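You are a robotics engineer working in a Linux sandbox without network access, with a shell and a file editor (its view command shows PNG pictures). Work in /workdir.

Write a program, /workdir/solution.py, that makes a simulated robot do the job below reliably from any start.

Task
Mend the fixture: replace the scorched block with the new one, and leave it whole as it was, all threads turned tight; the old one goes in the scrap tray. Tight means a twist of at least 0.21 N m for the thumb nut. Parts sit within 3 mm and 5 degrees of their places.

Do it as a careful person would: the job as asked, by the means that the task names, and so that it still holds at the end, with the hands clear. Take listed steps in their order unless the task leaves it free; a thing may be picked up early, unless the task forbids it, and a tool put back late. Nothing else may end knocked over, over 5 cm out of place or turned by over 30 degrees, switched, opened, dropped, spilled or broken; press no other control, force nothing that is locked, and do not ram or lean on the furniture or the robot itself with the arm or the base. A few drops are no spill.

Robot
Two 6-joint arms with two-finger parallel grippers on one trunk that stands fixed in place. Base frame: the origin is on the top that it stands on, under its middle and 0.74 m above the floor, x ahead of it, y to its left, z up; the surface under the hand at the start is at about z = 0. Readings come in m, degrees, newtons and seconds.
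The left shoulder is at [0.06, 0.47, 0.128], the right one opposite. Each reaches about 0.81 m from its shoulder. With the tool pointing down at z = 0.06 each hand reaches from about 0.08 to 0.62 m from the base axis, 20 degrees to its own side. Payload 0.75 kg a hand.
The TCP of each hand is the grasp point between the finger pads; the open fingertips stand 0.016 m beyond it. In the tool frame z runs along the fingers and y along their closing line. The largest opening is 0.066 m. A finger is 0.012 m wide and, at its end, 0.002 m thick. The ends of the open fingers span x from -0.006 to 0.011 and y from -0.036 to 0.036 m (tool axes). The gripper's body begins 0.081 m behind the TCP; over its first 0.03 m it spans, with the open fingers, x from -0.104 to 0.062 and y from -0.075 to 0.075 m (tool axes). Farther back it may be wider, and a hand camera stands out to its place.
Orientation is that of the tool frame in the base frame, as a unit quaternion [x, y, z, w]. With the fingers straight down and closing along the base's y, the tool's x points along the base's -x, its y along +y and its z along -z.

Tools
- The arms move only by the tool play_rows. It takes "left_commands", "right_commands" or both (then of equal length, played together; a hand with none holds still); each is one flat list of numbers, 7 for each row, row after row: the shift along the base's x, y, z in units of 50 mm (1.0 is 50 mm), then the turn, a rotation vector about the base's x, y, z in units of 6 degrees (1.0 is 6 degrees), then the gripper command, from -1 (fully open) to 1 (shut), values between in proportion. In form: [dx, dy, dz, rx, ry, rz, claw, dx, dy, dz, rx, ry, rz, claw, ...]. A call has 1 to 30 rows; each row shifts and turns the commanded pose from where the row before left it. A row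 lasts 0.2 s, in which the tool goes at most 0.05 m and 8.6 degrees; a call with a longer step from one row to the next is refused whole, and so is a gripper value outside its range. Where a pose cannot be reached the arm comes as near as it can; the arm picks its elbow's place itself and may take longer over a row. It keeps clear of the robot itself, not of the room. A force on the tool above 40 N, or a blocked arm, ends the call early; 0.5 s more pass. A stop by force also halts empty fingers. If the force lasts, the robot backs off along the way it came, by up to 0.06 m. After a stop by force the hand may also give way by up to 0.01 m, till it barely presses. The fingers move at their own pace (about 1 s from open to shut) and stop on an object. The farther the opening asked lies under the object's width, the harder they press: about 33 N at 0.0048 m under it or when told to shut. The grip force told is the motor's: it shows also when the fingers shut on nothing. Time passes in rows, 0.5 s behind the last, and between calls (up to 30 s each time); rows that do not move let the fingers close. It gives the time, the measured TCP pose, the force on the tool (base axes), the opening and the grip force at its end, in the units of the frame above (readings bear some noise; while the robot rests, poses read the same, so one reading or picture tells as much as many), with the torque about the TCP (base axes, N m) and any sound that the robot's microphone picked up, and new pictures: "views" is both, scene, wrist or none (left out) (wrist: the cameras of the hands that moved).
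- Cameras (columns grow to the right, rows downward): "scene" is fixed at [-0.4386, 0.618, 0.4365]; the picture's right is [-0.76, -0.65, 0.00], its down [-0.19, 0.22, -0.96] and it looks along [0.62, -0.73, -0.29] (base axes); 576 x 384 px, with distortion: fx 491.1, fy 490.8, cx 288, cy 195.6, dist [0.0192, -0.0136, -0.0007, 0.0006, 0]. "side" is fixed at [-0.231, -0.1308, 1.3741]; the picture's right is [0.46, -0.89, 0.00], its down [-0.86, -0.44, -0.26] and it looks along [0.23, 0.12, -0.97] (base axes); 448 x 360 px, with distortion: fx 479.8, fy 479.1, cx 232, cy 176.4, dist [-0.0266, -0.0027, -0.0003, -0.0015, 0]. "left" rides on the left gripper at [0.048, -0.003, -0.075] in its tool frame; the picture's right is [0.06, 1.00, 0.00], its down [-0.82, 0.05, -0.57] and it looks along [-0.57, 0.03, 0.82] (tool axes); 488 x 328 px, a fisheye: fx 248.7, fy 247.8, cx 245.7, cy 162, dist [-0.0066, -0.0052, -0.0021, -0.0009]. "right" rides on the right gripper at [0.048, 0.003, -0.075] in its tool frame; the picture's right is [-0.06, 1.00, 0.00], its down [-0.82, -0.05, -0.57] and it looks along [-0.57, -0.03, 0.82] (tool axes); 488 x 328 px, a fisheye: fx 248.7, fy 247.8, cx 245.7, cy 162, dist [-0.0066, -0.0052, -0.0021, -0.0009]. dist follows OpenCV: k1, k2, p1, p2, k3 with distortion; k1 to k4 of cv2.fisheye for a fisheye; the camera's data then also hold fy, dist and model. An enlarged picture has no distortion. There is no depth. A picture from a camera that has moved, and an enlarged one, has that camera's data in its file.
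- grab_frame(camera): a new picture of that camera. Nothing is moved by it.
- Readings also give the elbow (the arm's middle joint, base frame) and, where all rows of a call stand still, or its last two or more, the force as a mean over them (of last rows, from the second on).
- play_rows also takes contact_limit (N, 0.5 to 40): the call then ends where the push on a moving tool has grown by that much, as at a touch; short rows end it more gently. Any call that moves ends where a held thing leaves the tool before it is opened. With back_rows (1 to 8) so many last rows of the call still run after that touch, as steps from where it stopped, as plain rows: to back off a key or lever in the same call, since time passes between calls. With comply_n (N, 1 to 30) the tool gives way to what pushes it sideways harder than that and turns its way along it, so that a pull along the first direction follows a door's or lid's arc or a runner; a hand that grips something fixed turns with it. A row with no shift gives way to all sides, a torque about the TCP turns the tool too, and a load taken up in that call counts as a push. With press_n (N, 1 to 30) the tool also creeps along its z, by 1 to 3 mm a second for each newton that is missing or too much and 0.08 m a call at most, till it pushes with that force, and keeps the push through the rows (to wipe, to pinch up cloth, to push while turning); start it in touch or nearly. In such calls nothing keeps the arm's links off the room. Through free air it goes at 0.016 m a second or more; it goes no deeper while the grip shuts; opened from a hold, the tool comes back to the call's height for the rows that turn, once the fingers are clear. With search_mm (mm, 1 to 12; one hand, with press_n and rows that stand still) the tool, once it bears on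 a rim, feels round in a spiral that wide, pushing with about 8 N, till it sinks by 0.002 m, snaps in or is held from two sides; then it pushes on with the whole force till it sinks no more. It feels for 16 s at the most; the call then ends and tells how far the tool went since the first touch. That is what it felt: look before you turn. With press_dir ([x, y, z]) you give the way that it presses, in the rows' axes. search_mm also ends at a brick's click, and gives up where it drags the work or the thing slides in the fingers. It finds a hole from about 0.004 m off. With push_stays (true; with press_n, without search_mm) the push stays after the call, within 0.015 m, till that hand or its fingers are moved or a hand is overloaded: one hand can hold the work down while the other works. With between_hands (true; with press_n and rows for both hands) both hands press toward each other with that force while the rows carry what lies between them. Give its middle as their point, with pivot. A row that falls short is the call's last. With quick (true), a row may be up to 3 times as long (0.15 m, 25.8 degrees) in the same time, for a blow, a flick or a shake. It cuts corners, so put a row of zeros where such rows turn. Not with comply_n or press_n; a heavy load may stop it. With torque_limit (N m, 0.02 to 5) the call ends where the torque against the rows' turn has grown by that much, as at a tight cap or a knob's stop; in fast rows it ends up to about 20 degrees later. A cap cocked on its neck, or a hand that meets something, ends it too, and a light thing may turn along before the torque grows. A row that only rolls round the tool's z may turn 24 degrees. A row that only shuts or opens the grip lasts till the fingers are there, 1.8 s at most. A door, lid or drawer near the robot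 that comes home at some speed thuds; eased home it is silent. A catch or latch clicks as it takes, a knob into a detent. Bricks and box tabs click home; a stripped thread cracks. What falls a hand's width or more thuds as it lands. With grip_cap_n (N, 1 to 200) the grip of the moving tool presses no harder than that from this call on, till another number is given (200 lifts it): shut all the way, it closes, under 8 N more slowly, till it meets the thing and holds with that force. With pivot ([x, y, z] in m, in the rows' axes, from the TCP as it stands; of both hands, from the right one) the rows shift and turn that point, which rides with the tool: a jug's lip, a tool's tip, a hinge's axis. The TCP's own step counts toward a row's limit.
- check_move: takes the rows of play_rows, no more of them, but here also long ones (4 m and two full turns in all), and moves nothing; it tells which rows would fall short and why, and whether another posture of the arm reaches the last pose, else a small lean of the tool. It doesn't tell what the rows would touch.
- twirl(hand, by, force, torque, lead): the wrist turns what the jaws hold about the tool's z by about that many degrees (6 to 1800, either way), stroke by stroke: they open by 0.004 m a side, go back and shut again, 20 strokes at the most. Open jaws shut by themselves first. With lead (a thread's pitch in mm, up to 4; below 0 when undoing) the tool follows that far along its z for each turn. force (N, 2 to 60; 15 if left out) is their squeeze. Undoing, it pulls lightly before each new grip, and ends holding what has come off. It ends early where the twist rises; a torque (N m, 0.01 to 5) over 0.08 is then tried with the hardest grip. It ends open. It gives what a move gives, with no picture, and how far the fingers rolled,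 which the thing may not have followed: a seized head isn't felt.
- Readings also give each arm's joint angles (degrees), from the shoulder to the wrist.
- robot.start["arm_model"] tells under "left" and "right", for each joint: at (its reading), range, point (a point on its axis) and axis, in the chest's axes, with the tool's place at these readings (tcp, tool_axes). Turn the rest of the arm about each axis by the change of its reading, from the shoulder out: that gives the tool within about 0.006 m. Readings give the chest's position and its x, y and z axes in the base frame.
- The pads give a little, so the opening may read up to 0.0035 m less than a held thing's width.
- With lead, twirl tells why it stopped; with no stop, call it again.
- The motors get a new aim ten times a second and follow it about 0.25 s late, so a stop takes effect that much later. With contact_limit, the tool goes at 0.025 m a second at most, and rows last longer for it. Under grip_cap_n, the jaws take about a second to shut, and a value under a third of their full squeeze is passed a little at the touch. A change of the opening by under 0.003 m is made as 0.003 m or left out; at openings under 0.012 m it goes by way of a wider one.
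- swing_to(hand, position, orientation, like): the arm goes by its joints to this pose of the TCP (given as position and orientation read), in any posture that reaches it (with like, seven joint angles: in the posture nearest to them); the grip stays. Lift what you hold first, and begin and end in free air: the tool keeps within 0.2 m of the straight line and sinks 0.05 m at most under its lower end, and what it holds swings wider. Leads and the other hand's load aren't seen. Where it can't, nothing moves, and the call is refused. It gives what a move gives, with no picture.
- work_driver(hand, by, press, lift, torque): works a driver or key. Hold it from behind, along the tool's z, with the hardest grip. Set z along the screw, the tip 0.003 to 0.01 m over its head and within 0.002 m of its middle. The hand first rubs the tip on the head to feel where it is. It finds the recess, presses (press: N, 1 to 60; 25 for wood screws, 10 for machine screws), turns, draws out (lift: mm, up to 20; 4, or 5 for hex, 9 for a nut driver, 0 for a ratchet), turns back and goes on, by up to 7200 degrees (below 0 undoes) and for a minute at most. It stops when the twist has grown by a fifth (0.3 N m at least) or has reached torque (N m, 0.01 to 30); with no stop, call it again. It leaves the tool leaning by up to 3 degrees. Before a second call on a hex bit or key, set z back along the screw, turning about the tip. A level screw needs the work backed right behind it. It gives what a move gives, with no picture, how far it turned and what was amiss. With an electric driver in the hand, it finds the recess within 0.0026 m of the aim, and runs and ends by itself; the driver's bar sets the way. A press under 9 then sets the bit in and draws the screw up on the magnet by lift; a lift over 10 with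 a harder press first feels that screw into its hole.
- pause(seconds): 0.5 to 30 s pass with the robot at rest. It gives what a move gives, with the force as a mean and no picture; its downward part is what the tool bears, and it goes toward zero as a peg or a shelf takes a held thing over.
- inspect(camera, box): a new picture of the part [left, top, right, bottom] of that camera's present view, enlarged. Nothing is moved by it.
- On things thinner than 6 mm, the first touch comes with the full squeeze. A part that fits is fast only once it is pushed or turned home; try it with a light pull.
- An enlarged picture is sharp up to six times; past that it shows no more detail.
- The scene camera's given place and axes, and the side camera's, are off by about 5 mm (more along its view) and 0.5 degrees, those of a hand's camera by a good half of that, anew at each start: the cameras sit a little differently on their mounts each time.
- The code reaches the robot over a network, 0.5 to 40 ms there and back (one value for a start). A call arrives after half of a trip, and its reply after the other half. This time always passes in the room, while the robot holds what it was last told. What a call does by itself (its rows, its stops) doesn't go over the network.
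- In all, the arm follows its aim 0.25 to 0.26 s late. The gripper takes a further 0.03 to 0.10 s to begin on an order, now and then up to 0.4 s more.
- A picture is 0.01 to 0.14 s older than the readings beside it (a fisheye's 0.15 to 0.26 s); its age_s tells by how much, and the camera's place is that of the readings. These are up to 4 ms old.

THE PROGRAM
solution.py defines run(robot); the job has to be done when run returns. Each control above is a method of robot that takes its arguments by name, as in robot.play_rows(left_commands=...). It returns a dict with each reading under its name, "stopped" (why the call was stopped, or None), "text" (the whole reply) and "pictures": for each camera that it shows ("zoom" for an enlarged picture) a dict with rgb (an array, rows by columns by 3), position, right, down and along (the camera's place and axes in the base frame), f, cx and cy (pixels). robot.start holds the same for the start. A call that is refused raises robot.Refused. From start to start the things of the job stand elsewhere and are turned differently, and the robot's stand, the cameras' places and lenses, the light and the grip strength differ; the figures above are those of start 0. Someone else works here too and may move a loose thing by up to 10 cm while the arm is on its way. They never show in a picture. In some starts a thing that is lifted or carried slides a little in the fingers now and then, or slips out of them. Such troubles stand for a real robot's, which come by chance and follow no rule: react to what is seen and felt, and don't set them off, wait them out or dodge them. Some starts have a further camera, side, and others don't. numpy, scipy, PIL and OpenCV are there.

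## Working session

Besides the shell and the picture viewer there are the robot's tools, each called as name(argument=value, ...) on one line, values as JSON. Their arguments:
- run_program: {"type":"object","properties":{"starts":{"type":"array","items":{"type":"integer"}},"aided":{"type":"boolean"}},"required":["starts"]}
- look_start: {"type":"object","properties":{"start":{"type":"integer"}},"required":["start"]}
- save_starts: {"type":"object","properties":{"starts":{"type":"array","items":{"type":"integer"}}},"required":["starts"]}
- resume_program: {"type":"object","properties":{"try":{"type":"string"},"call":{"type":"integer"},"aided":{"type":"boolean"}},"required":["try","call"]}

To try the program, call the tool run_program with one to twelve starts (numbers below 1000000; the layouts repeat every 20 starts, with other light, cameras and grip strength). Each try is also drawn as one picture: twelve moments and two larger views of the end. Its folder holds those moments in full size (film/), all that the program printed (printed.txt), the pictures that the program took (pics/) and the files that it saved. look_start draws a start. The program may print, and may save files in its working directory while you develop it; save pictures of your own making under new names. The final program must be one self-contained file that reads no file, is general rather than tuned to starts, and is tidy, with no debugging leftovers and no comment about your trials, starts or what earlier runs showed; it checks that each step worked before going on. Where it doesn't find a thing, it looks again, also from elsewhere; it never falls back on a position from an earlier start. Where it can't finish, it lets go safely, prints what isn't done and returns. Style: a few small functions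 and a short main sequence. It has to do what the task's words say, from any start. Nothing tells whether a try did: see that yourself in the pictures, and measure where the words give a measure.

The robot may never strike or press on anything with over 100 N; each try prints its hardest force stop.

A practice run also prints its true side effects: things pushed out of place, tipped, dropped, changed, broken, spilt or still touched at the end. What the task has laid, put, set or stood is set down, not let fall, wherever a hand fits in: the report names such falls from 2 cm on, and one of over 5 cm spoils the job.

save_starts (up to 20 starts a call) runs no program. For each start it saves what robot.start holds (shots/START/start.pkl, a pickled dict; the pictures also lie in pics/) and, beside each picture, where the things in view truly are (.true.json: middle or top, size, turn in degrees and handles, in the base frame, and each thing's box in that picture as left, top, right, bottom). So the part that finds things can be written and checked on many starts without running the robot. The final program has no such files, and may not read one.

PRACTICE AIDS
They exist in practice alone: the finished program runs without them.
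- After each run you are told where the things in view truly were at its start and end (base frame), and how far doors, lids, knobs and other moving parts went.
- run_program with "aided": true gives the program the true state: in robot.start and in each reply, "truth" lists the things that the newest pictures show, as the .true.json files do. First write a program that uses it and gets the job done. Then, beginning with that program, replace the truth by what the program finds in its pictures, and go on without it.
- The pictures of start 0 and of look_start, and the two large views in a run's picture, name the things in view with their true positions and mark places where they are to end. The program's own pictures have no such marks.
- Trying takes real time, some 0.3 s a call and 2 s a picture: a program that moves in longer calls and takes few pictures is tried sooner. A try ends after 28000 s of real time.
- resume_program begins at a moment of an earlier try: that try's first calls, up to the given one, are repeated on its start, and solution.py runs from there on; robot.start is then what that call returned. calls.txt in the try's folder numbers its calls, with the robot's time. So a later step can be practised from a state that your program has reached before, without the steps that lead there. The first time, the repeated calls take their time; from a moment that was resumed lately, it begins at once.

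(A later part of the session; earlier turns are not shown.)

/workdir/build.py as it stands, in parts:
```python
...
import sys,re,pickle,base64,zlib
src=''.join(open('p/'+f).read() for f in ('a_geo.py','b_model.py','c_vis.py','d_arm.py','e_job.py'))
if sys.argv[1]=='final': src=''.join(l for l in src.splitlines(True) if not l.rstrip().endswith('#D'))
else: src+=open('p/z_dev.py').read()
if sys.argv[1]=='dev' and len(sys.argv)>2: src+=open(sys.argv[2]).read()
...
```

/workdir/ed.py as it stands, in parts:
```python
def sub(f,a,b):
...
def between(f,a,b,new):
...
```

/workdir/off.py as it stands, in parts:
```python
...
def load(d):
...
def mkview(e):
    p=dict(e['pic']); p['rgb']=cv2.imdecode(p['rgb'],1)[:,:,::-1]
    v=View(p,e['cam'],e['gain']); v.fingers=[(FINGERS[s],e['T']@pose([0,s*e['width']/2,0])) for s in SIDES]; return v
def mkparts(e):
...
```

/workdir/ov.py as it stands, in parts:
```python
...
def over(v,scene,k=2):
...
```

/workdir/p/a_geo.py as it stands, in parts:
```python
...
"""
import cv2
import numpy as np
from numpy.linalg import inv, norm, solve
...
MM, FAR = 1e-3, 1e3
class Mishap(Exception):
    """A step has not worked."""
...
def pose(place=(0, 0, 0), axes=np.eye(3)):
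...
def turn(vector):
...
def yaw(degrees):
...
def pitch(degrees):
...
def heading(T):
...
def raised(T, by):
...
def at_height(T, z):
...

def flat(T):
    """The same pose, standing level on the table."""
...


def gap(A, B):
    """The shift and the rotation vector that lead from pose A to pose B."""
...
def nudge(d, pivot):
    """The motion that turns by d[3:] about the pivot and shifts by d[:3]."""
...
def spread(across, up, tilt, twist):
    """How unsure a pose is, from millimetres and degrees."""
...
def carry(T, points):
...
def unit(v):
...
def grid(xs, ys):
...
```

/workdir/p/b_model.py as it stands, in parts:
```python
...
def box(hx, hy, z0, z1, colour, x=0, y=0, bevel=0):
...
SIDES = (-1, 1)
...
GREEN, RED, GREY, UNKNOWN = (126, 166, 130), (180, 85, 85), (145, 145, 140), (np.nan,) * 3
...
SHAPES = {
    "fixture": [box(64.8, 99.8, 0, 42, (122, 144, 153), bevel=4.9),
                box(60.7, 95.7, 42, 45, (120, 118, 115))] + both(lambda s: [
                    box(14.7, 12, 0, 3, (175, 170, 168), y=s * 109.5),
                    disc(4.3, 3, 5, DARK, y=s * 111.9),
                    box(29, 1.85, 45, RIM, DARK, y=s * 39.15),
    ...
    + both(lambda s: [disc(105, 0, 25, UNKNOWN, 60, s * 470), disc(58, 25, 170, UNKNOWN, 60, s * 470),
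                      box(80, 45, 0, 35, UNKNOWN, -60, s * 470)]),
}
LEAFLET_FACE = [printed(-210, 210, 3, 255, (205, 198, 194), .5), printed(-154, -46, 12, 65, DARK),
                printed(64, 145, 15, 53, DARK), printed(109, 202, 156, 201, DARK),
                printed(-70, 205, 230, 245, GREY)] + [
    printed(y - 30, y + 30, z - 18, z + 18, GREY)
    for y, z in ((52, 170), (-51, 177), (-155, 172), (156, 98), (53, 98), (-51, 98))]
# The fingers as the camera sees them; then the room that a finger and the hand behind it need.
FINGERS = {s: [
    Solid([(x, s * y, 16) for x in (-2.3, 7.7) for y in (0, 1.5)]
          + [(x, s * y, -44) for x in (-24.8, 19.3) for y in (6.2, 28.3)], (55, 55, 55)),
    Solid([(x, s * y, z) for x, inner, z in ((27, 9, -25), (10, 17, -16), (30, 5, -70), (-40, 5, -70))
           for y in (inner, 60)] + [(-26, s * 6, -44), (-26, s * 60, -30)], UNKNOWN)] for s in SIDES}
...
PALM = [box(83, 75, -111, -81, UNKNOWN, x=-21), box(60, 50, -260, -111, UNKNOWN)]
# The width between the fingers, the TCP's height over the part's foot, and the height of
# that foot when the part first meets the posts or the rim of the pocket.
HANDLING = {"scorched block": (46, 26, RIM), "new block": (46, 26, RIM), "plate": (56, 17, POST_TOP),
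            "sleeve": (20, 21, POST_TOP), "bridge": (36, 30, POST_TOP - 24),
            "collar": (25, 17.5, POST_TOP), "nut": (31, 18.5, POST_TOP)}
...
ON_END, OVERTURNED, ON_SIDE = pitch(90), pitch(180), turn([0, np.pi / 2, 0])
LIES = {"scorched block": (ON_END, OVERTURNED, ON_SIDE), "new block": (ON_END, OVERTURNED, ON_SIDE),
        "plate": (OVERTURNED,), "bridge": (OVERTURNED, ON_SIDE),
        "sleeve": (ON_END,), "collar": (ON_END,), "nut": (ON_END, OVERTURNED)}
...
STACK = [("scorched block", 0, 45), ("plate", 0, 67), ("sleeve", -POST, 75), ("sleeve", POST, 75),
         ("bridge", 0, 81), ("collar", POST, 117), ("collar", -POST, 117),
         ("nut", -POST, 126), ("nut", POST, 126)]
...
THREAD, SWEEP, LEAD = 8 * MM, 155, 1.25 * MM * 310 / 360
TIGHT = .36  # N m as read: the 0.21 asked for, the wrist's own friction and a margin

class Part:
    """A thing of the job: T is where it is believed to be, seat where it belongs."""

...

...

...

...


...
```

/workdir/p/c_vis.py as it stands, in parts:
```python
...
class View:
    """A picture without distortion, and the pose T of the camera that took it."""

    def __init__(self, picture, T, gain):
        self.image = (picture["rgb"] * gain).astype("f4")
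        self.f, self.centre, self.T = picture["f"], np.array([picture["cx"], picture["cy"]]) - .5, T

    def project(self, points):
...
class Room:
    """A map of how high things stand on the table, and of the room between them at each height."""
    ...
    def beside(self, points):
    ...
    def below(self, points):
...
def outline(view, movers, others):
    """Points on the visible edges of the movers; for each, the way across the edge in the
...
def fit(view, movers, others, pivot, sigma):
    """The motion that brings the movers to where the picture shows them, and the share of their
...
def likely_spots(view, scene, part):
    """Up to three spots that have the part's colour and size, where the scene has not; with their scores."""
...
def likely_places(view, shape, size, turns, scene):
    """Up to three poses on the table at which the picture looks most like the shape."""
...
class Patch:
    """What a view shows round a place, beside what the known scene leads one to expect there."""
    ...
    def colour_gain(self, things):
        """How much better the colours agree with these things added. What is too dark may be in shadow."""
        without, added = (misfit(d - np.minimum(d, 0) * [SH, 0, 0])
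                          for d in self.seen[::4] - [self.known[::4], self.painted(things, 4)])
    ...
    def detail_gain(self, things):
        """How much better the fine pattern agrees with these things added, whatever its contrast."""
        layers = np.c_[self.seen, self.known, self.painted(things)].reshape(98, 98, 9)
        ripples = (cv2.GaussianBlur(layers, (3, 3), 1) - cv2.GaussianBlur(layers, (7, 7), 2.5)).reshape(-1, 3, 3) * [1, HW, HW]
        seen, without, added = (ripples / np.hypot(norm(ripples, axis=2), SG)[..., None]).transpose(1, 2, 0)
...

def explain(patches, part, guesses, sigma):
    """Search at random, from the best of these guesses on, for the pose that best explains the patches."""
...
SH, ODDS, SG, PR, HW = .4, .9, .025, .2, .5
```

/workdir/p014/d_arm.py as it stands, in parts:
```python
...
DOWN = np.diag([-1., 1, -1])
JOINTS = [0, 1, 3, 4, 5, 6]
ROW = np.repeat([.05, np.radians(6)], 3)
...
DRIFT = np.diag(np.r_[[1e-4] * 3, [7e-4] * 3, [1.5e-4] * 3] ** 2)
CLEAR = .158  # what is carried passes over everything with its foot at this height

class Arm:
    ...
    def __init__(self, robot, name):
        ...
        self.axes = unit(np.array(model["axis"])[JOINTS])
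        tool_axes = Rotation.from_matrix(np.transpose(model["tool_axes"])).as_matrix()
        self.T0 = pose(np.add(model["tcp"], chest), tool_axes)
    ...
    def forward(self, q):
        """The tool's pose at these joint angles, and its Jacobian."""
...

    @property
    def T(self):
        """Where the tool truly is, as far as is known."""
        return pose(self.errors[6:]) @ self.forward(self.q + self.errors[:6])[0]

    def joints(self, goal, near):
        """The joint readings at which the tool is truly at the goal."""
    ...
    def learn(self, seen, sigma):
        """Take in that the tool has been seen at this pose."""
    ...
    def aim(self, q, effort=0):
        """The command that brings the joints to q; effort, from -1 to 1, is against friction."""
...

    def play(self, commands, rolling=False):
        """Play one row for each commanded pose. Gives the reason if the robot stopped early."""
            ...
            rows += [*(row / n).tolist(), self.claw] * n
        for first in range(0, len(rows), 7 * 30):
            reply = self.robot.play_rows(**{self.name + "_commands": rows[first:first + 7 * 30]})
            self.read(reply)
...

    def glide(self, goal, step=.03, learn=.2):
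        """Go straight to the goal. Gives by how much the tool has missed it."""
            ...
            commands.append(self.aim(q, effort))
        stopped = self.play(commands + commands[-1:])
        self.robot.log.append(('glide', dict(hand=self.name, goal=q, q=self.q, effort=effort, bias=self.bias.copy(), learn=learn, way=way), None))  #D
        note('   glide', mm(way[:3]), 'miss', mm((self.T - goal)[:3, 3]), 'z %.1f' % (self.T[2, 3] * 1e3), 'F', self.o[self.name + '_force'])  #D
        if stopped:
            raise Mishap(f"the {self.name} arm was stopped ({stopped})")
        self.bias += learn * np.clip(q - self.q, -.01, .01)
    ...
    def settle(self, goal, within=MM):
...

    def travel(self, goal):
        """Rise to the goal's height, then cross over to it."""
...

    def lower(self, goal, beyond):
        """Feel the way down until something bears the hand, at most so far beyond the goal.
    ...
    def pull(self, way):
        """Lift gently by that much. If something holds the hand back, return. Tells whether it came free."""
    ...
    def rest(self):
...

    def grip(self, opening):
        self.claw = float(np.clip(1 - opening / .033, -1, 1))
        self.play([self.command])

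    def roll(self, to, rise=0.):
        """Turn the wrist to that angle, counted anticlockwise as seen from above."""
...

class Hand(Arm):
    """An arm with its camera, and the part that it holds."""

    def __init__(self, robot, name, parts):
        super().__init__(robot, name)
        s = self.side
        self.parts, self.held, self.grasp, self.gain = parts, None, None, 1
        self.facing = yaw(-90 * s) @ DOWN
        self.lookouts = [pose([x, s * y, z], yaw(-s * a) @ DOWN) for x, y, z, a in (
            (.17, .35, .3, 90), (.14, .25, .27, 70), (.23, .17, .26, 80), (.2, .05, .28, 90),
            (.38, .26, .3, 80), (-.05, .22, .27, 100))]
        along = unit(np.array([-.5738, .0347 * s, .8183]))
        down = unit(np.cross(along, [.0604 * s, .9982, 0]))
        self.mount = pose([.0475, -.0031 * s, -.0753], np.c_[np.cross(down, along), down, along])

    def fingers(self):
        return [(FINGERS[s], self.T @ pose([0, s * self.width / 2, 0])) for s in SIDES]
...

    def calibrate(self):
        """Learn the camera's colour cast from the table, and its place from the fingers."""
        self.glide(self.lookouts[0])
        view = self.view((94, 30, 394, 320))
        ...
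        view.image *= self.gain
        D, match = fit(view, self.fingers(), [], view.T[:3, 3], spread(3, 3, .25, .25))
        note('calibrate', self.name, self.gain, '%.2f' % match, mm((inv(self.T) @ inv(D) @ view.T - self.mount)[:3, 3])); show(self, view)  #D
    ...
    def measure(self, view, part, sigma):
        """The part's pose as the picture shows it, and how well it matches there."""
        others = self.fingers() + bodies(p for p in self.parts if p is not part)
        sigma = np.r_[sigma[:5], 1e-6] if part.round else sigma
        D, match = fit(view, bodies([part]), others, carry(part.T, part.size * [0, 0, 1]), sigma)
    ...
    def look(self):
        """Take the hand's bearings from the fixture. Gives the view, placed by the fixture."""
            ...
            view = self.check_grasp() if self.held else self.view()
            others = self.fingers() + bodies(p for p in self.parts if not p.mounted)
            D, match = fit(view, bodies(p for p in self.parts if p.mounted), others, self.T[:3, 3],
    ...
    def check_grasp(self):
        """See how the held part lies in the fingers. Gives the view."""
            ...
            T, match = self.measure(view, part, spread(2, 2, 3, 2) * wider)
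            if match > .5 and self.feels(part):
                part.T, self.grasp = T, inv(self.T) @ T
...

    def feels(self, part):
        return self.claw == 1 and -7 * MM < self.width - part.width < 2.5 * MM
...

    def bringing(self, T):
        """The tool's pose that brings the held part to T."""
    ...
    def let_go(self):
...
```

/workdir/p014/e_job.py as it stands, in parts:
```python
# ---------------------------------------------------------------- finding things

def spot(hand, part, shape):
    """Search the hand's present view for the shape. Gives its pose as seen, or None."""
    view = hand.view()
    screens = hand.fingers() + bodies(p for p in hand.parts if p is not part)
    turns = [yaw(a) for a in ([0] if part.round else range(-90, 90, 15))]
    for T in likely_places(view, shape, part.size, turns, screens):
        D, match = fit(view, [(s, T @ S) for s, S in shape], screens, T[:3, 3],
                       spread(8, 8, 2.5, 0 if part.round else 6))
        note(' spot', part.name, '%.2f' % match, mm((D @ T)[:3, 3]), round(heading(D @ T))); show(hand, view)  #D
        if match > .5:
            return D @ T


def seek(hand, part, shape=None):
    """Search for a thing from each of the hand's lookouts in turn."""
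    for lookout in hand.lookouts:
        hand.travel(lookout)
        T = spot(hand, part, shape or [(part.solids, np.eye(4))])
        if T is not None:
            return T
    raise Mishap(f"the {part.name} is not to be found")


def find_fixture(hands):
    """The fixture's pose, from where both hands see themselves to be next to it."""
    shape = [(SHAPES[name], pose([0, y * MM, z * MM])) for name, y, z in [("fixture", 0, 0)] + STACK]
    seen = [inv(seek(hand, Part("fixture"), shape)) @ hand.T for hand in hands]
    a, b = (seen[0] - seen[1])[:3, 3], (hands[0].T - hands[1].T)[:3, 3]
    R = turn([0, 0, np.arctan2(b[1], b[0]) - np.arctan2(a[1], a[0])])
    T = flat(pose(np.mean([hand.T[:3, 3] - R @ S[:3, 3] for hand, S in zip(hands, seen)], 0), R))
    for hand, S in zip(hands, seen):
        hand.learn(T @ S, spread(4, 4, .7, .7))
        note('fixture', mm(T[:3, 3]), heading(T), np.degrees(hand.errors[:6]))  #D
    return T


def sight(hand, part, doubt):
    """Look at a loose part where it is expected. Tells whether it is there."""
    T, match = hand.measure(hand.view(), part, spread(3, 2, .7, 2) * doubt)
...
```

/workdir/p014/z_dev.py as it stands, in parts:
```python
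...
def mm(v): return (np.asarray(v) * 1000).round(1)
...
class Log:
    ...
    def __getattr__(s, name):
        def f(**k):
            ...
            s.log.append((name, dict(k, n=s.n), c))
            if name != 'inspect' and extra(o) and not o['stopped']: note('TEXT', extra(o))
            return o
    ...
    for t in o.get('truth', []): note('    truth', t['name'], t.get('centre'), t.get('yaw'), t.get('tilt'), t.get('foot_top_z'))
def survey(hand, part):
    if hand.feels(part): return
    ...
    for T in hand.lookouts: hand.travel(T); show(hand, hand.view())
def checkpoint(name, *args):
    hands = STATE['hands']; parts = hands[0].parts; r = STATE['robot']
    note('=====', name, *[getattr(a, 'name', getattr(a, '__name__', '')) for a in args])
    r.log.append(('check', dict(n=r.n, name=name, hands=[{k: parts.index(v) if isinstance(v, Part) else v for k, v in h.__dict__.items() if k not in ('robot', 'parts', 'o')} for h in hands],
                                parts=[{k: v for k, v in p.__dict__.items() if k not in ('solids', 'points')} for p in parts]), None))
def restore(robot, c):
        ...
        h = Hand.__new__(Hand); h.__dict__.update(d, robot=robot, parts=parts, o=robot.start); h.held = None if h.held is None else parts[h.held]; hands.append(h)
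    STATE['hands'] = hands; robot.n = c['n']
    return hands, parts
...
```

```bash
cd /workdir; cat > tmp/e1.py <<'EOF'
from ed import *
# ---- geometry
sub('a_geo.py','''def flat(T):''','''def backed(T, by):
    return T @ pose([0, 0, -by])


def slant(cosine):
    return np.degrees(np.arccos(np.clip(cosine, -1, 1)))


def flat(T):''')
sub('a_geo.py','import cv2\n','from contextlib import suppress\nfrom itertools import product\n\nimport cv2\n')
# ---- model
sub('b_model.py','''                      box(80, 45, 0, 35, UNKNOWN, -60, s * 470)]),''','''                      box(80, 45, 0, 35, UNKNOWN, -60, s * 470), box(100, 300, -1, 1, UNKNOWN, -260, s * 300)]),''')
sub('b_model.py','# The fingers as the camera sees them; then the room that a finger and the hand behind it need.\n','# The fingers as the camera sees them.\n')
between('b_model.py','JAWS = ','# The width between','')
between('b_model.py','class Part:',None,'''def hand_points(opening):
    """Points all over the hand, in the tool's frame, when it is open that wide."""
    jaws = [grid(np.linspace(-3 - 36 * u, 8 + 22 * u, 4), s * (opening / MM / 2 + np.linspace(0, 2 + 43 * u, 3)))
            + [0, 0, 16 - 97 * u] for s in SIDES for u in np.linspace(0, 1, 12)]
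    palm = [grid(np.linspace(-104, 62, n), np.linspace(-75, 75, n)) + [0, 0, z] for n, z in ((18, -79), (7, -145))]
    wrist = [grid([-60, 0, 60], [-50, 0, 50]) + [0, 0, z] for z in (-200, -260)]
    return np.vstack(jaws + palm + wrist) * MM


class Part:
    """A thing of the job: T is where it is believed to be, seat where it belongs.
    While it is lost, T is None and last is the place to begin the search at."""

    def __init__(self, name, seat=None, mounted=False):
        self.name, self.seat, self.mounted = name, seat, mounted
        self.T, self.last = seat if mounted else None, None
        self.solids = SHAPES[name]
        self.points = np.vstack([solid.marks[::4, 0] for solid in self.solids])
        self.size = np.abs(self.points).max(0)
        self.middle = self.solids[0].middle * [0, 0, 1]
        self.round, self.long = name in ("sleeve", "collar", "nut"), name in ("plate", "bridge")
        self.lies = [np.eye(3), *LIES.get(name, ())]
        self.symmetries = [yaw(a) @ pitch(b) for a in range(0, 360, 15 if self.round else 180)
                           for b in ((0, 180) if name in ("sleeve", "collar") else (0,))]
        self.width, self.hold, self.entry = np.array(HANDLING.get(name, (0, 0, 0))) * MM
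        self.thickness = np.ptp(self.solids[0].marks[:, 0, 2])

    def posed(self, middle, axes):
        """The part's pose when its middle is at that place."""
        return pose(middle - axes @ self.middle, axes)

    def foot(self, T):
        """The height of the part's lowest point."""
        return carry(T, self.points)[:, 2].min()

    def lose(self):
        if self.T is not None:
            self.last = carry(self.T, self.middle)
        self.T, self.mounted = None, False


def bodies(parts, but=None):
    return [(part.solids, part.T) for part in parts if part.T is not None and part is not but]


''')
# ---- vision
sub('c_vis.py','''    """A picture without distortion, and the pose T of the camera that took it."""

    def __init__(self, picture, T, gain):
        self.image = (picture["rgb"] * gain).astype("f4")''','''    """A picture without distortion, the pose T of the camera that took it, and the fingers in it."""

    def __init__(self, picture, T, gain, fingers):
        self.image, self.fingers = (picture["rgb"] * gain).astype("f4"), fingers''')
between('c_vis.py','def explain(',None,'''def explain(patch, part, guesses, sigma, rng):
    """Search at random, from the best of these guesses on, for the pose that best explains the patch."""
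    def tried(T):
        return patch.colour_gain([(part.solids, T)]), T
    gain, T = max(map(tried, guesses), key=first)
    for scale in np.geomspace(1, .12, 200):
        step = rng.normal(0, sigma) * scale * (rng.random(6) < .6)
        gain, T = max((gain, T), tried(nudge(step, carry(T, part.middle)) @ T), key=first)
    return T


def identify(view, scene, room, part, middle):
    """The pose of the part if it lies, anyhow, near that middle; otherwise None."""
    def judged(T, sigma):
        D, match = fit(view, [(part.solids, T)], view.fingers + scene, carry(T, part.middle), sigma)
        T = D @ T
        gain = patch.detail_gain([(part.solids, T)])
        afloat = max(room.below(carry(T, part.points)), -part.foot(T))
        askew = 6 < slant(T[2, 2]) % 90 < 84
        return gain * match * (1 - .1 * askew) / (1 + (afloat / .025) ** 2), T, match, gain

    patch, rng, found = Patch(view, scene, middle, part.size[1] + .02), np.random.default_rng(0), []
    for lie in part.lies:
        guesses = [part.posed(rng.normal(middle, .005), yaw(a) @ lie) for a in range(0, 360, 6)]
        level = explain(patch, part, guesses, spread(9, 9, 0, 15), rng)
        found += [judged(level, spread(4, 6, .7, 6)),
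                  judged(explain(patch, part, [level], spread(6, 6, 15, 10), rng), spread(3, 6, 5, 5))]
    best = max(found, key=first)[1]
    found += [judged(part.posed(carry(best, part.middle), best[:3, :3] @ turn(np.pi * axis)), spread(1, 2, 1, 1))
              for axis in np.eye(3)]
    _, T, match, gain = max(found, key=first)
    note(' identify', part.name, 'match %.2f gain %d' % (match, gain), mm(carry(T, part.middle)), 'tilt %d' % slant(T[2, 2]), 'from', mm(middle)); view.last = [(view.project(outline(view, [(part.solids, T)], view.fingers + scene)[0]), [0] * 9999, [1] * 9999)]  #D
    return T if match > .5 and gain > 150 else None


''')
sub('c_vis.py','[SH, 0, 0]','[.4, 0, 0]'); sub('c_vis.py','''reshape(-1, 3, 3) * [1, HW, HW]''','''reshape(-1, 3, 3) * [1, .5, .5]'''); sub('c_vis.py','SG','.025'); sub('c_vis.py','PR *','.2 *')
# ---- arm
sub('d_arm.py','''        tool_axes = Rot''','''        self.limits = np.radians(model["range"])[JOINTS].T + [[.05], [-.05]]
        tool_axes = Rot''')
sub('d_arm.py','''    def play(self, commands, rolling=False):''','''    def play(self, commands, rolling=False, **options):''')
sub('d_arm.py','''        for first in range(0, len(rows), 7 * 30):
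            reply = self.robot.play_rows(**{self.name + "_commands": rows[first:first + 7 * 30]})''','''        for k in range(0, len(rows), 7 * 30):
            reply = self.robot.play_rows(**{self.name + "_commands": rows[k:k + 7 * 30]}, **options)''')
between('d_arm.py','    def glide(','        stopped = self.play(','''    def line(self, start, goal, q, step):
        """The joint readings along the straight way between two poses."""
        way, path = gap(start, goal), [q]
        n = int(max(norm(way[:3]) / step, np.degrees(norm(way[3:])) / max(6, 200 * step))) + 1
        for i in range(1, n + 1):
            path.append(self.joints(nudge(way * i / n, start[:3, 3]) @ start, path[-1]))
        return np.array(path)

    def reaches(self, *goals):
        """Whether the arm could go straight to each of these poses in turn."""
        start, q, command, rows = self.T, self.q, self.command, []
        for goal in goals:
            path = self.line(start, goal, q, .08)[1:]
            start, q = goal, path[-1]
            if (path != path.clip(*self.limits)).any() or norm(gap(self.true_pose(q), goal)) > 2 * MM:
                return False
            rows += [*(gap(command, self.aim(q)) / ROW).tolist(), self.claw]
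            command = self.aim(q)
        with suppress(self.robot.Refused):
            return "every row is in reach" in self.robot.check_move(**{self.name + "_commands": rows})["text"]

    def glide(self, goal, step=.03, learn=.2):
        """Go straight to the goal. Gives by how much the tool has missed it."""
        way = gap(self.T, goal)  #D
        path, effort, commands = self.line(self.T, goal, self.q, step), 0, []
        for last, q in zip(path, path[1:]):
            effort = np.clip(effort + np.degrees(q - last) / .2, -1, 1)
            commands.append(self.aim(q, effort))
''')
sub('d_arm.py','''        if stopped:
            raise Mishap(f"the {self.name} arm was stopped ({stopped})")''','''        if stopped or norm((self.T - goal)[:3, 3]) > .035:
            raise Mishap(stopped or f"the {self.name} arm has fallen short")''')
sub('d_arm.py','''    @property
    def T(self):
        """Where the tool truly is, as far as is known."""
        return pose(self.errors[6:]) @ self.forward(self.q + self.errors[:6])[0]
''','''    def true_pose(self, q):
        """Where the tool truly is at these joint readings, as far as is known."""
        return pose(self.errors[6:]) @ self.forward(q + self.errors[:6])[0]

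    @property
    def T(self):
        return self.true_pose(self.q)

    def distance(self, places):
        """How far the places are from the shoulder's axis."""
        return norm((places - self.points[0])[..., :2], axis=-1)
''')
between('d_arm.py','    def travel(','    def lower(','')
sub('d_arm.py','''    def grip(self, opening):
        self.claw = float(np.clip(1 - opening / .033, -1, 1))
        self.play([self.command])
''','''    def grip(self, opening, force=200):
        self.claw = float(np.clip(1 - opening / .033, -1, 1))
        self.play([self.command], grip_cap_n=force)
''')
between('d_arm.py','class Hand(','        along = unit(','''class Hand(Arm):
    """An arm with its camera, and the part that it holds."""

    def __init__(self, robot, name, parts):
        super().__init__(robot, name)
        s = self.side
        self.parts, self.other, self.tried, self.gain = parts, None, [], 1
        self.held, self.grasp, self.span = None, None, 0
        self.facing = yaw(-90 * s) @ DOWN
        self.lookouts = [pose([x, s * y, z], yaw(-s * a) @ DOWN) for x, y, z, a in (
            (.17, .35, .3, 90), (.14, .25, .27, 70), (.23, .17, .26, 80), (.2, .05, .28, 90),
            (-.05, .22, .27, 100), (.38, .26, .3, 80), (.38, .05, .32, 0), (.28, .1, .31, 0))]
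        self.home, self.hub = self.lookouts[:2]
''')
between('d_arm.py','    def fingers(','    def calibrate(','''    def over(self, T):
        """The same pose, but so high that the hand and what it holds pass over everything."""
        lowest = carry(T, hand_points(self.width))[:, 2].min()
        return raised(T, max(0, CLEAR - min(lowest, self.held.foot(T @ self.grasp) if self.held else 1)))

    def rise(self):
        if self.over(self.T)[2, 3] > self.T[2, 3] + .008:
            self.glide(self.over(self.T), .02)

    def retire(self):
        if norm((self.T - self.home)[:3, 3]) > .05:
            self.travel(self.home)

    def travel(self, goal):
        """Rise, then cross over to the goal, while the other hand keeps out of the way."""
        if goal is not self.home:
            self.other.retire()
        self.rise()
        if not self.reaches(goal) and self.reaches(self.hub, goal):
            self.glide(self.over(self.hub))
        self.glide(goal)

    def choose(self, options):
        """Of these options, each a merit, a pose of the tool and more, the best one that the arm
        reaches and that has not been tried yet; or None."""
        self.other.retire()
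        self.rise()
        patience = len(self.tried) + 60
        for option in sorted(options, key=first, reverse=True):
            goal = option[1]
            if len(self.tried) < patience and not any(norm((goal - T) * [1, 1, 1, 8]) < .13 for T in self.tried):
                self.tried.append(goal)
                if self.reaches(self.hub, self.over(backed(goal, .035)), goal):
                    note(' chosen', self.name, '%.3f' % option[0], mm(goal[:3, 3]), 'lean %d' % slant(-goal[2, 2]), 'heading %d' % heading(goal), 'refused', len(self.tried) + 59 - patience)  #D
                    return option

    def view(self, window=(84, 0, 408, 200)):
        """A picture taken at rest: the camera lags behind the readings."""
        self.rest()
        picture = self.robot.inspect(camera=self.name, box=[int(v) for v in window])["pictures"]["zoom"]
        if self.held:
            self.held.T = self.T @ self.grasp
        fingers = [(FINGERS[s], self.T @ pose([0, s * self.width / 2, 0])) for s in SIDES]
        return View(picture, self.T @ self.mount, self.gain, fingers)

    def close_up(self, place, radius):
        """An enlarged view of what lies round that place."""
        lens, way = self.robot.start["pictures"][self.name], carry(inv(self.T @ self.mount), place)
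        uv = [lens["cx"], lens["cy"]] + lens["f"] * np.arccos(unit(way)[2]) * unit(way[:2])
        half, corner = np.clip(lens["f"] * radius / norm(way), 50, 140), np.array(lens["rgb"].shape[1::-1])
        uv = uv.clip(0, corner)
        return self.view(np.r_[np.maximum(uv - half, 0), np.minimum(uv + half, corner)])

''')
sub('d_arm.py','''        self.glide(self.lookouts[0])''','''        self.glide(self.home)''')
sub('d_arm.py','fit(view, self.fingers(), []','fit(view, view.fingers, []')
sub('d_arm.py','''        others = self.fingers() + bodies(p for p in self.parts if p is not part)
        sigma = np.r_[sigma[:5], 1e-6] if part.round else sigma''','''        others = view.fingers + bodies(self.parts, part)
        sigma = np.r_[sigma[:5], 1e-6] if part.round and abs(part.T[2, 2]) > .9 else sigma''')
sub('d_arm.py','others = self.fingers() + bodies(p for p in self.parts if not','others = view.fingers + bodies(p for p in self.parts if not')
sub('d_arm.py','self.feels(part):','self.feels():')
between('d_arm.py','    def feels(','    def bringing(','''    def feels(self):
        """Whether the fingers are shut on something of the width expected."""
        return self.claw == 1 and -min(7 * MM, .6 * self.span) < self.width - self.span < 2.5 * MM

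    def shut(self, part, span, force=200):
        self.span = span
        self.grip(0, force)
        if not self.feels():
            raise Mishap(f"the fingers have missed the {part.name}")

    def gripping(self, part, T):
        """The tool's pose for gripping the part from above. One whose seat is far off is held nearer to its end."""
        beyond = 0 if part.round else np.clip(self.distance(part.seat[:3, 3]) - .555, 0, .02)
        return T @ pose([0, self.side * beyond, part.hold], self.facing)

''')
open('p/e_job.py','w').write('''# ---------------------------------------------------------------- finding things

def seek(hand, part, shape=None, lookouts=None, turns=range(-90, 90, 15)):
    """Search for a thing that stands upright, from each of the hand's lookouts in turn."""
    shape, scene = shape or [(part.solids, np.eye(4))], bodies(hand.parts, part)
    for lookout in lookouts or hand.lookouts:
        hand.travel(lookout)
        view = hand.view()
        for T in likely_places(view, shape, part.size, [yaw(a) for a in turns], scene):
            D, match = fit(view, [(s, T @ S) for s, S in shape], view.fingers + scene, T[:3, 3], spread(8, 8, 2.5, 6))
            patch = Patch(view, scene, carry(D @ T, part.middle), 1.3 * part.size[1] + .01)
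            note(' spot', part.name, '%.2f' % match, mm((D @ T)[:3, 3]), round(heading(D @ T))); show(hand, view)  #D
            if match > .4 and patch.detail_gain([(s, D @ T @ S) for s, S in shape]) > 120:
                return D @ T
    raise Mishap(f"the {part.name} is not to be found")


def find_fixture(hands):
    """The fixture's pose, from where both hands see themselves to be next to it."""
    shape = [(SHAPES[name], pose([0, y * MM, z * MM])) for name, y, z in [("fixture", 0, 0)] + STACK]
    places = [seek(hand, Part("fixture"), shape) for hand in hands]
    seen = [inv(place) @ hand.T for place, hand in zip(places, hands)]
    a, b = (seen[0] - seen[1])[:3, 3], (hands[0].T - hands[1].T)[:3, 3]
    R = turn([0, 0, np.arctan2(b[1], b[0]) - np.arctan2(a[1], a[0])])
    T = flat(pose(np.mean([hand.T[:3, 3] - R @ S[:3, 3] for hand, S in zip(hands, seen)], 0), R))
    for hand, S in zip(hands, seen):
        hand.learn(T @ S, spread(4, 4, .7, .7))
        note('fixture', mm(T[:3, 3]), heading(T), np.degrees(hand.errors[:6]))  #D
    return T


def sight(hand, part, doubt):
    """Look at a loose part where it is expected. Tells whether it is there."""
    T, match = hand.measure(hand.view(), part, spread(3, 2, .7, 2) * doubt)
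    moved = gap(part.T, T)
    if match > .5 and abs(moved[2]) < .009 * doubt:
        part.T = part.posed(carry(T, part.middle), turn([0, 0, moved[5]]) @ part.T[:3, :3])
    else:
        part.lose()
    return part.T is not None


def hover(hand, room, place):
    """Bring the camera near that place, above it if possible. Tells whether the arm could."""
    options, body = [], hand_points(hand.width)
    for a, b, lean in product(range(-120, 121, 40), range(0, 360, 45), (0, 15, 30)):
        T = pose(place, yaw(b) @ pitch(lean) @ yaw(a - b) @ hand.facing) @ pose([.015, 0, -.18])
        if room.beside(carry(hand.over(T), body)) > .015:
            options.append((-lean - abs(a) / 10, hand.over(T)))
    best = hand.choose(options)
    if best:
        hand.travel(best[1])
    return bool(best)


def sightings(hand, part, scene, room):
    """Places where the lost part may be: where it was last, then what is seen from ever farther away."""
    if part.last is not None:
        yield part.last
    for lookout in [hand.over(hand.T)] + hand.lookouts:
        hand.travel(lookout)
        view = hand.view()
        show(hand, view)  #D
        found = [identify(hand.close_up(place, 2 * part.size[1]), scene, room, part, place)
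                 for score, place in likely_spots(view, scene, part) if score > .15]
        yield from (carry(T, part.middle) for T in found if T is not None)


def search(hands, part):
    """Find a lost part, however it lies."""
    scene = bodies(hands[0].parts, part)
    room = Room(scene)
    for seeker in hands:
        seeker.rise()
        seeker.grip(.066)
        for place in sightings(seeker, part, scene, room):
            hand = min(hands, key=lambda h: h.distance(place) - .06 * (h is seeker))
            if hover(hand, room, place):
                view = hand.close_up(place, 2 * part.size[1])
                part.T = identify(view, scene, room, part, place)
                show(hand, view)  #D
                if part.T is not None:
                    return
    raise Mishap(f"the {part.name} is not to be found")


# ---------------------------------------------------------------- planning

def holds(part):
    """Where the fingers may shut on the part: a point, a turn of the usual closing line, the width there."""
    ends = [(part.middle + [0, s * .074, 0], np.eye(3), .035) for s in SIDES if part.long]
    return [(part.middle, np.eye(3), part.width)] + ends + [
        (part.middle, across, part.thickness) for across in (ON_SIDE, ON_SIDE.T)]


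def righted(part, grasp):
    """The part's axes, as near to upright as a hand that holds it so can lean over the table.
    The bridge would not get from its side onto its feet, so that is laid on its back."""
    back = -grasp[2, :3]
    if part.name == "bridge" and abs(back[0]) > .7:
        return turn([0, np.radians(90 + LEAN) * -np.sign(back[0]), 0])
    return turn(unit(np.cross(back, [0, 0, 1])) * np.radians(max(0, slant(back[2]) - LEAN)))


def ways_to_grip(hand, part, room):
    """Options for taking a loose part: merit, tool's pose, part's pose, width, opening and whether
    it is the proper grip from above. The others serve to move the part or to turn it upright."""
    bodies_at, floor = {}, part.foot(part.T)
    for k, symmetry in enumerate(part.symmetries):
        T = part.posed(carry(part.T, part.middle), part.T[:3, :3] @ symmetry)
        for (j, (point, across, span)), skew in product(enumerate(holds(part)), range(-180, 180, 6)):
            R = T[:3, :3] @ across @ pitch(skew) @ hand.facing
            lean, proper = slant(-R[2, 2]), j == skew == 0
            if lean > (30 if part.long else LEAN + 4):
                continue
            tips = hand_points(span + .022)[:, :] if False else np.array([(x, y, 0) for x in (-3, 8) for y in (-span / MM / 2 - 6, span / MM / 2 + 6)]) * MM
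            depth = min(.012, (carry(T, point)[2] + (tips @ R[2]).min() - floor - 1.5 * MM) / -R[2, 2])
            goal = hand.gripping(part, T) if proper else backed(pose(carry(T, point), R), .016 - depth)
            left_over = slant(righted(part, inv(goal) @ T)[2, 2]) - 130 * bool(point[1])
            cost = (not proper) * (1 + max(0, left_over - (15 if part.name == "sleeve" else 50)) / 30)
            cost += lean / 100 + norm(R - hand.facing) / 10 + .3 * bool(point[1]) + 100 * max(0, -depth)
            for spare in (.022, .009):
                opening = min(span + spare, .066)
                body = bodies_at.setdefault(opening, None)
                if body is None: body = bodies_at[opening] = hand_points(opening)
                free = room.beside(carry(raised(goal, 2 * MM + max(0, -floor)), body))
                if free > 0:
                    yield -cost - 3 * MM / free + 20 * spare, goal, T, span, opening, proper


def free_place(hand, part, grasp, taker):
    """A place on the table for the part, with room for the hand, and in reach of the one that takes it next."""
    room = Room(bodies(hand.parts, part) + [(p.solids, p.berth) for p in hand.parts if p.mounted and p is not part and hasattr(p, "berth")])
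    places = grid(np.arange(-.12, .34, .01), hand.side * np.arange(-.06, .4, .01))
    cost = .03 * norm(places - part.seat[:3, 3], axis=1) + .2 * np.maximum(0, places[:, 0] - .24)
    cost += .2 * np.maximum(0, .15 - norm(places, axis=1))
    cost += sum(.5 * np.maximum(0, np.abs(h.distance(places) - .365) - .145) for h in {hand, taker})
    options = []
    for a in range(-180, 180, 15):
        T = pose(axes=yaw(a) @ righted(part, grasp))
        T, tool = raised(T, -part.foot(T)), raised(T, -part.foot(T)) @ inv(grasp)
        round_part = room.beside(carry(T, part.points[::2]) * [1, 1, 0] + [0, 0, 2 * MM] + places[:, None])
        round_hand = room.beside(carry(raised(tool, 3 * MM), hand_points(part.width + .016)).clip([-1, -1, 3 * MM]) + places[:, None])
        merit = np.minimum(np.minimum(round_part, round_hand + .012), .04) - cost - .002 * norm(tool[:3, :3] - hand.facing)
        options += [(merit[k], pose(places[k]) @ tool, pose(places[k]) @ T)
                    for k in np.argsort(-merit)[:40] if min(round_part[k], round_hand[k]) > 4 * MM]
    best = hand.choose(options)
    if not best:
        raise Mishap(f"there is no room for the {part.name}")
    return best[2]


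# ---------------------------------------------------------------- handling parts

def gate(hand, part):
    """Where a part comes to and leaves the fixture: over its seat, or a block beside the posts."""
    aside = np.array([-.05, .014 * hand.side, 0]) * ("block" in part.name)
    return at_height(part.seat @ pose(aside), CLEAR)


def regrip(hand, nut, wrist):
    """Open the fingers, wind the wrist to that angle, centre it on the nut and shut them again."""
    hand.grip(nut.width + .013)
    hand.roll(wrist)
    hand.settle(pose(raised(nut.T, nut.hold)[:3, 3], yaw(heading(hand.T) + 180) @ DOWN), 1.5 * MM)
    hand.shut(nut, nut.width)


def unscrew(hand, nut):
    """Turn the nut back, stroke by stroke, until a light pull lifts it."""
    for _ in range(14):
        regrip(hand, nut, -SWEEP)
        hand.roll(SWEEP, LEAD)
        out = (nut.T - nut.seat)[2, 3] + LEAD
        nut.T = raised(nut.seat, min(out, THREAD))
        note('stroke', mm(out), hand.width, hand.twist, mm(hand.T[:3, 3] - nut.seat[:3, 3]))  #D
        if out > THREAD and hand.pull(.012):
            return
    raise Mishap("a nut does not come off")


def dismount(hand, part):
    """Take a part from its seat and lift it clear."""
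    hand.travel(hand.gripping(part, gate(hand, part)))
    hand.grip(part.width + .008)
    hand.look()
    goal = hand.gripping(part, part.T)
    hand.glide(raised(goal, .022), .02)
    hand.look()
    hand.settle(goal)
    if part.name == "nut":
        unscrew(hand, part)
    hand.shut(part, part.width)
    hand.held, hand.grasp, part.mounted = part, inv(hand.gripping(part, np.eye(4))), False
    if "block" in part.name:
        hand.glide(raised(hand.T, .018), .008)
        hand.glide(hand.bringing(gate(hand, part)), .015)
    else:
        hand.glide(at_height(hand.T, CLEAR + part.hold), .008)
    if part.name == "nut":
        hand.roll(-20 * hand.side)
    hand.check_grasp()


def pick_up(hand, part, goal, T, span, opening, proper):
    """Take a loose part in the way chosen, aiming afresh on the way down."""
    part.T, grasp = T, inv(goal) @ T
    hand.travel(hand.over(backed(goal, .035)))
    hand.grip(opening)
    for height, doubt in ((.055, 3), (0, 1)):
        hand.glide(raised(backed(part.T @ inv(grasp), .025), height), .02)
        if not sight(hand, part, doubt):
            raise Mishap(f"the {part.name} is not where it was")
    hand.settle(part.T @ inv(grasp), 1.2 * MM)
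    hand.shut(part, span)
    hand.held, hand.grasp = part, grasp
    hand.rise()
    if proper:
        hand.check_grasp()


def set_down(hand, part, place):
    """Lower the held part at that place until it touches, and let go. Tells whether it has stayed so."""
    goal = hand.bringing(place)
    hand.travel(hand.over(goal))
    hand.glide(raised(goal, .03), .02)
    hand.glide(raised(goal, .012), .01)
    hand.lower(goal, .014)
    hand.let_go()
    part.T = pose(at_height(part.T, place[2, 3])[:3, 3], place[:3, :3])
    hand.glide(backed(hand.T, .035), .012)
    return sight(hand, part, 1.5)


def fetch(hands, part):
    """Get the part, upright, into one of these hands, the first if possible. Gives that hand."""
    both_hands = [hands[0], hands[0].other]
    if part.mounted:
        dismount(hands[0], part)
        return hands[0]
    for _ in range(6):
        if part.T is None:
            search(both_hands, part)
        room = Room(bodies(hands[0].parts, part))
        for hand in both_hands:
            way = hand.distance(part.T[:3, 3]) < .66 and hand.choose(ways_to_grip(hand, part, room))
            if way:
                break
        else:
            raise Mishap(f"the {part.name} cannot be gripped where it lies")
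        pick_up(hand, part, *way[1:])
        if way[-1] and hand in hands:
            return hand
        set_down(hand, part, free_place(hand, part, hand.grasp, hand if hand in hands else hands[0]))
        part.lose()
    raise Mishap(f"the {part.name} does not come upright")


def feed(hand, part, rest):
    """Lower the held part over its posts or into its pocket. Where it catches,
    lift it a little and try again, each time a little farther to one side."""
    catch = part.entry
    for k in range(14):
        line = pose(yaw(137.5 * k)[0] * .6 * MM * max(k - 1, 0) ** .5) @ rest
        hand.glide(hand.bringing(at_height(line, catch + 9 * MM)), .015)
        hand.look()
        hand.settle(hand.bringing(at_height(line, catch + 2.5 * MM)), .8 * MM)
        note('  dab', k, mm((line - rest)[:3, 3]), 'from', mm(gap(at_height(line, catch), hand.T @ hand.grasp)[:3]), np.degrees(gap(line, hand.T @ hand.grasp)[3:]).round(1))  #D
        catch = rest[2, 3] + hand.lower(hand.bringing(line), 6 * MM)
        note('LOWERED', part.name, k, mm(catch - rest[2, 3]), mm(catch - part.entry))  #D
        if catch < rest[2, 3] + 2.5 * MM:
            return
    raise Mishap(f"the {part.name} does not go down to its seat")


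def seated(hand, part):
    """Look whether the part is on its seat; a nut may be anywhere along its thread."""
    part.lose()
    slack = THREAD / 2 * (part.name == "nut")
    view = hand.look()
    part.T = raised(part.seat, slack)
    T, match = hand.measure(view, part, spread(1, 1 + slack / MM, 1, 1))
    off, patch = gap(part.T, T), Patch(view, bodies(hand.parts, part), T[:3, 3], part.size[1] + .02)
    part.mounted = (match > .42 and patch.colour_gain([(part.solids, T)]) > -150
                    and norm(off[:2]) < 2.6 * MM and abs(off[2]) < 2 * MM + slack and norm(off[3:]) < .07)
    note('SEATED', part.name, part.mounted, mm(gap(part.seat, T)[:3]), '%.2f' % match, round(patch.colour_gain([(part.solids, T)])))  #D
    part.T = raised(part.T, off[2] * (slack > 0)) if part.mounted else None
    return part.mounted


def tighten(hand, nut):
    """Run the nut down in whole strokes, then in small steps until the wrist feels it tight."""
    checkpoint('tighten', hand, nut)  #D
    for _ in range(12):
        regrip(hand, nut, SWEEP)
        out = (nut.T - nut.seat)[2, 3] - LEAD
        nut.T = raised(nut.seat, max(out, 0))
        for angle in np.linspace(SWEEP, -SWEEP, 2 if out > 2 * MM else 22)[1:]:
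            hand.roll(angle, (raised(nut.T, nut.hold) - hand.T)[2, 3])
            note('stroke', mm(out), round(angle), hand.width, hand.twist, mm(hand.T[:3, 3] - nut.seat[:3, 3]), hand.load)  #D
            if hand.twist > TIGHT and hand.rest() > TIGHT:
                note('TIGHT', hand.twist)  #D
                hand.let_go()
                hand.glide(raised(hand.T, .025), .012)
                hand.roll(-20 * hand.side)
                if seated(hand, nut) and (nut.T - nut.seat)[2, 3] < 2.5 * MM:
                    return
                raise Mishap("a nut has jammed above its seat")
    raise Mishap("a nut does not get tight")


# ---------------------------------------------------------------- the steps of the job

def take_off(hands, part):
    hand = fetch(hands, part)
    if not set_down(hand, part, free_place(hand, part, hand.grasp, hand)):
        raise Mishap(f"the {part.name} has not stayed where it was put")


def scrap(hands, part):
    tray = next(p for p in hands[0].parts if p.name == "tray")
    tray.T = flat(seek(hands[0], tray))
    hand = fetch(hands, part)
    places = [tray.T @ pose([x, y, 4 * MM], yaw(a)) for x in (0, -.01, .01) for y in (0, -.02, .02) for a in (-90, 90)]
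    best = hand.choose((-norm(T - tray.T, axis=0)[3] - abs(heading(T)) / 1e4, hand.bringing(T), T) for T in places)
    if not (best and set_down(hand, part, best[2])):
        raise Mishap(f"the {part.name} does not stand in the tray")
    tray.T = flat(seek(hand, tray))
    if (np.abs(carry(inv(tray.T), part.T[:3, 3])) > tray.size)[:2].any():
        raise Mishap("the tray has been moved")


def put_on(hands, part):
    hand = fetch(hands, part)
    hand.travel(hand.bringing(gate(hand, part)))
    hand.look()
    feed(hand, part, raised(part.seat, THREAD * (part.name == "nut")))
    hand.let_go()
    hand.glide(raised(hand.T, .025), .012)
    if not seated(hand, part):
        raise Mishap(f"the {part.name} is not on its seat")
    if part.name == "nut":
        tighten(hand, part)


def free_hand(hand):
    """Set down whatever the hand still holds, and raise it clear."""
    part = hand.held
    if part and hand.feels():
        set_down(hand, part, free_place(hand, part, hand.grasp, hand))
    elif part or hand.claw == 1:
        hand.let_go()
    hand.rise()


def recover(hands, part):
    """After a mishap, free the hands and see whether the part is on its seat or has to be searched for."""
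    hand = hands[0]
    free_hand(hand.other)
    free_hand(hand)
    part.lose()
    if norm((part.last - part.seat[:3, 3])[:2]) < .03:
        hand.travel(hand.gripping(part, gate(hand, part)))
        hand.grip(.066)
        with suppress(Mishap):
            seated(hand, part)


def perform(step, hands, part):
    """Do one step with one of the hands that reach the part's seat; begin it afresh after a mishap."""
    def stretch(hand):
        return hand.distance(hand.gripping(part, gate(hand, part))[:3, 3])
    hands = sorted(hands, key=lambda hand: stretch(hand) - .012 * hand.side)
    hands = hands[:1] + [hand for hand in hands[1:] if stretch(hand) < .545]
    hands[0].tried, hands[0].other.tried = [], []
    checkpoint(step.__name__, *hands, part)  #D
    for attempt in range(7):
        try:
            if attempt:
                recover(hands, part)
            return step(hands, part)
        except Mishap as trouble:
            print("Mishap:", trouble)
            note('MISHAP', trouble); checkpoint('mishap', hands[0], part); snap(hands[0])  #D
    raise Mishap(f"too many mishaps with the {part.name}")


# ---------------------------------------------------------------- the job

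def survey(hands, parts):
    """Find the things of the job. Gives the old block, the new one and the parts that hold it down."""
    left, right = hands
    for hand in hands:
        hand.calibrate()
    place = find_fixture(hands)
    old, *stack = [Part(name, place @ pose([0, y * MM, z * MM]), True) for name, y, z in STACK]
    new, tray, leaflet, trunk = Part("new block", old.seat), Part("tray"), Part("leaflet"), Part("robot")
    parts += [Part("fixture", place, True), old, *stack, new, tray, leaflet, trunk]
    trunk.T = np.eye(4)
    new.T, tray.T = flat(seek(left, new)), flat(seek(right, tray))
    with suppress(Mishap):
        leaflet.T = flat(seek(left, leaflet, [(LEAFLET_FACE, np.eye(4))], left.lookouts[::-1], range(-24, 25, 8)))
    return old, new, stack


def mend(hands, parts):
    old, new, stack = survey(hands, parts)
    for part in reversed(stack):
        perform(take_off, hands, part)
    perform(scrap, hands[1:], old)
    for part in [new] + stack:
        perform(put_on, hands, part)


def run(robot):
    parts = []
    hands = left, right = [Hand(robot, name, parts) for name in ("left", "right")]
    left.other, right.other = right, left
    STATE.update(hands=hands)  #D
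    try:
        mend(hands, parts)
    except Mishap as trouble:
        print("Not done:", trouble)
        note('FAILED', trouble)  #D
    for hand in hands:
        hand.retire()
    snap(hands[0])  #D
''')
sub('d_arm.py','CLEAR = .158','LEAN = 42  # degrees that the hand can lean with its fingertips at the table\nCLEAR = .158')
between('z_dev.py','def survey(','def checkpoint','')
sub('z_dev.py',"if k not in ('robot', 'parts', 'o')","if k not in ('robot', 'parts', 'o', 'other')")
sub('z_dev.py',"    STATE['hands'] = hands;","    hands[0].other, hands[1].other = hands[::-1]; STATE['hands'] = hands;")
sub('z_dev.py',"if name != 'inspect' and extra(o) and not o['stopped']","if name != 'inspect' and extra(o) and not o.get('stopped') and 'every row' not in o['text']")
EOF
PYTHONPATH=. python3 tmp/e1.py; sed -i "s/v=View(p,e\['cam'\],e\['gain'\]);/v=View(p,e['cam'],e['gain'],None);/" off.py
cat > tmp/x3.py <<'EOF'

def mend(hands, parts):
    old, new, stack = survey(hands, parts); rng = np.random.default_rng(int(hands[0].robot.start['left_position'][0] * 1e4))
    for hand in hands:
        hand.travel(hand.gripping(stack[3], gate(hand, stack[3]))); hand.look(); n = 0
        for k in range(40):
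            b, a = rng.uniform(0, 360), rng.uniform(-120, 120)
            T = pose([rng.uniform(-.05, .28), hand.side * rng.uniform(.12, .33), .13], yaw(b) @ pitch(rng.choice([25, 42, 42])) @ yaw(a - b) @ hand.facing)
            if not hand.choose([(0, raised(T, .04))]): continue
            try: hand.travel(raised(T, .09)); hand.glide(raised(T, .06), .02); hand.glide(raised(T, .045), .01); n += 1
            except Mishap as e: note('MISHAP', e)
            if n in (2, 5): o = hand.robot.inspect(camera='scene', box=[0, 20, 380, 300]); cv2.imwrite('h%04d.jpg' % hand.robot.n, o['pictures']['zoom']['rgb'][:, :, ::-1])
            if n == 14: break
    hand = hands[0]; new.lose(); new.last = None; search(hands, new)
EOF
python3 build.py dev tmp/x3.py; python3 -c "
import pickle;s=pickle.load(open('shots/0/start.pkl','rb'));print(s['arm_model']['left']['range'],{k:v for k,v in s['pictures']['left'].items() if k!='rgb'})"
```

```text
1397 lines
[[-175.0, 175.0], [-104.0, 70.0], [0.0, 0.0], [2.0, 178.0], [-175.0, 175.0], [-105.0, 126.0], [-175.0, 175.0]] {'position': array([0.2134, 0.1202, 0.3694]), 'right': array([-0.055 ,  0.9984,  0.013 ]), 'down': array([0.8214, 0.0378, 0.5692]), 'along': array([ 0.5678,  0.0419, -0.8221]), 'f': 248.7, 'cx': 245.7, 'cy': 162.0, 'fy': 247.8, 'dist': array([-0.0066, -0.0052, -0.0021, -0.0009]), 'model': 'fisheye', 'age_s': 0.173}
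```

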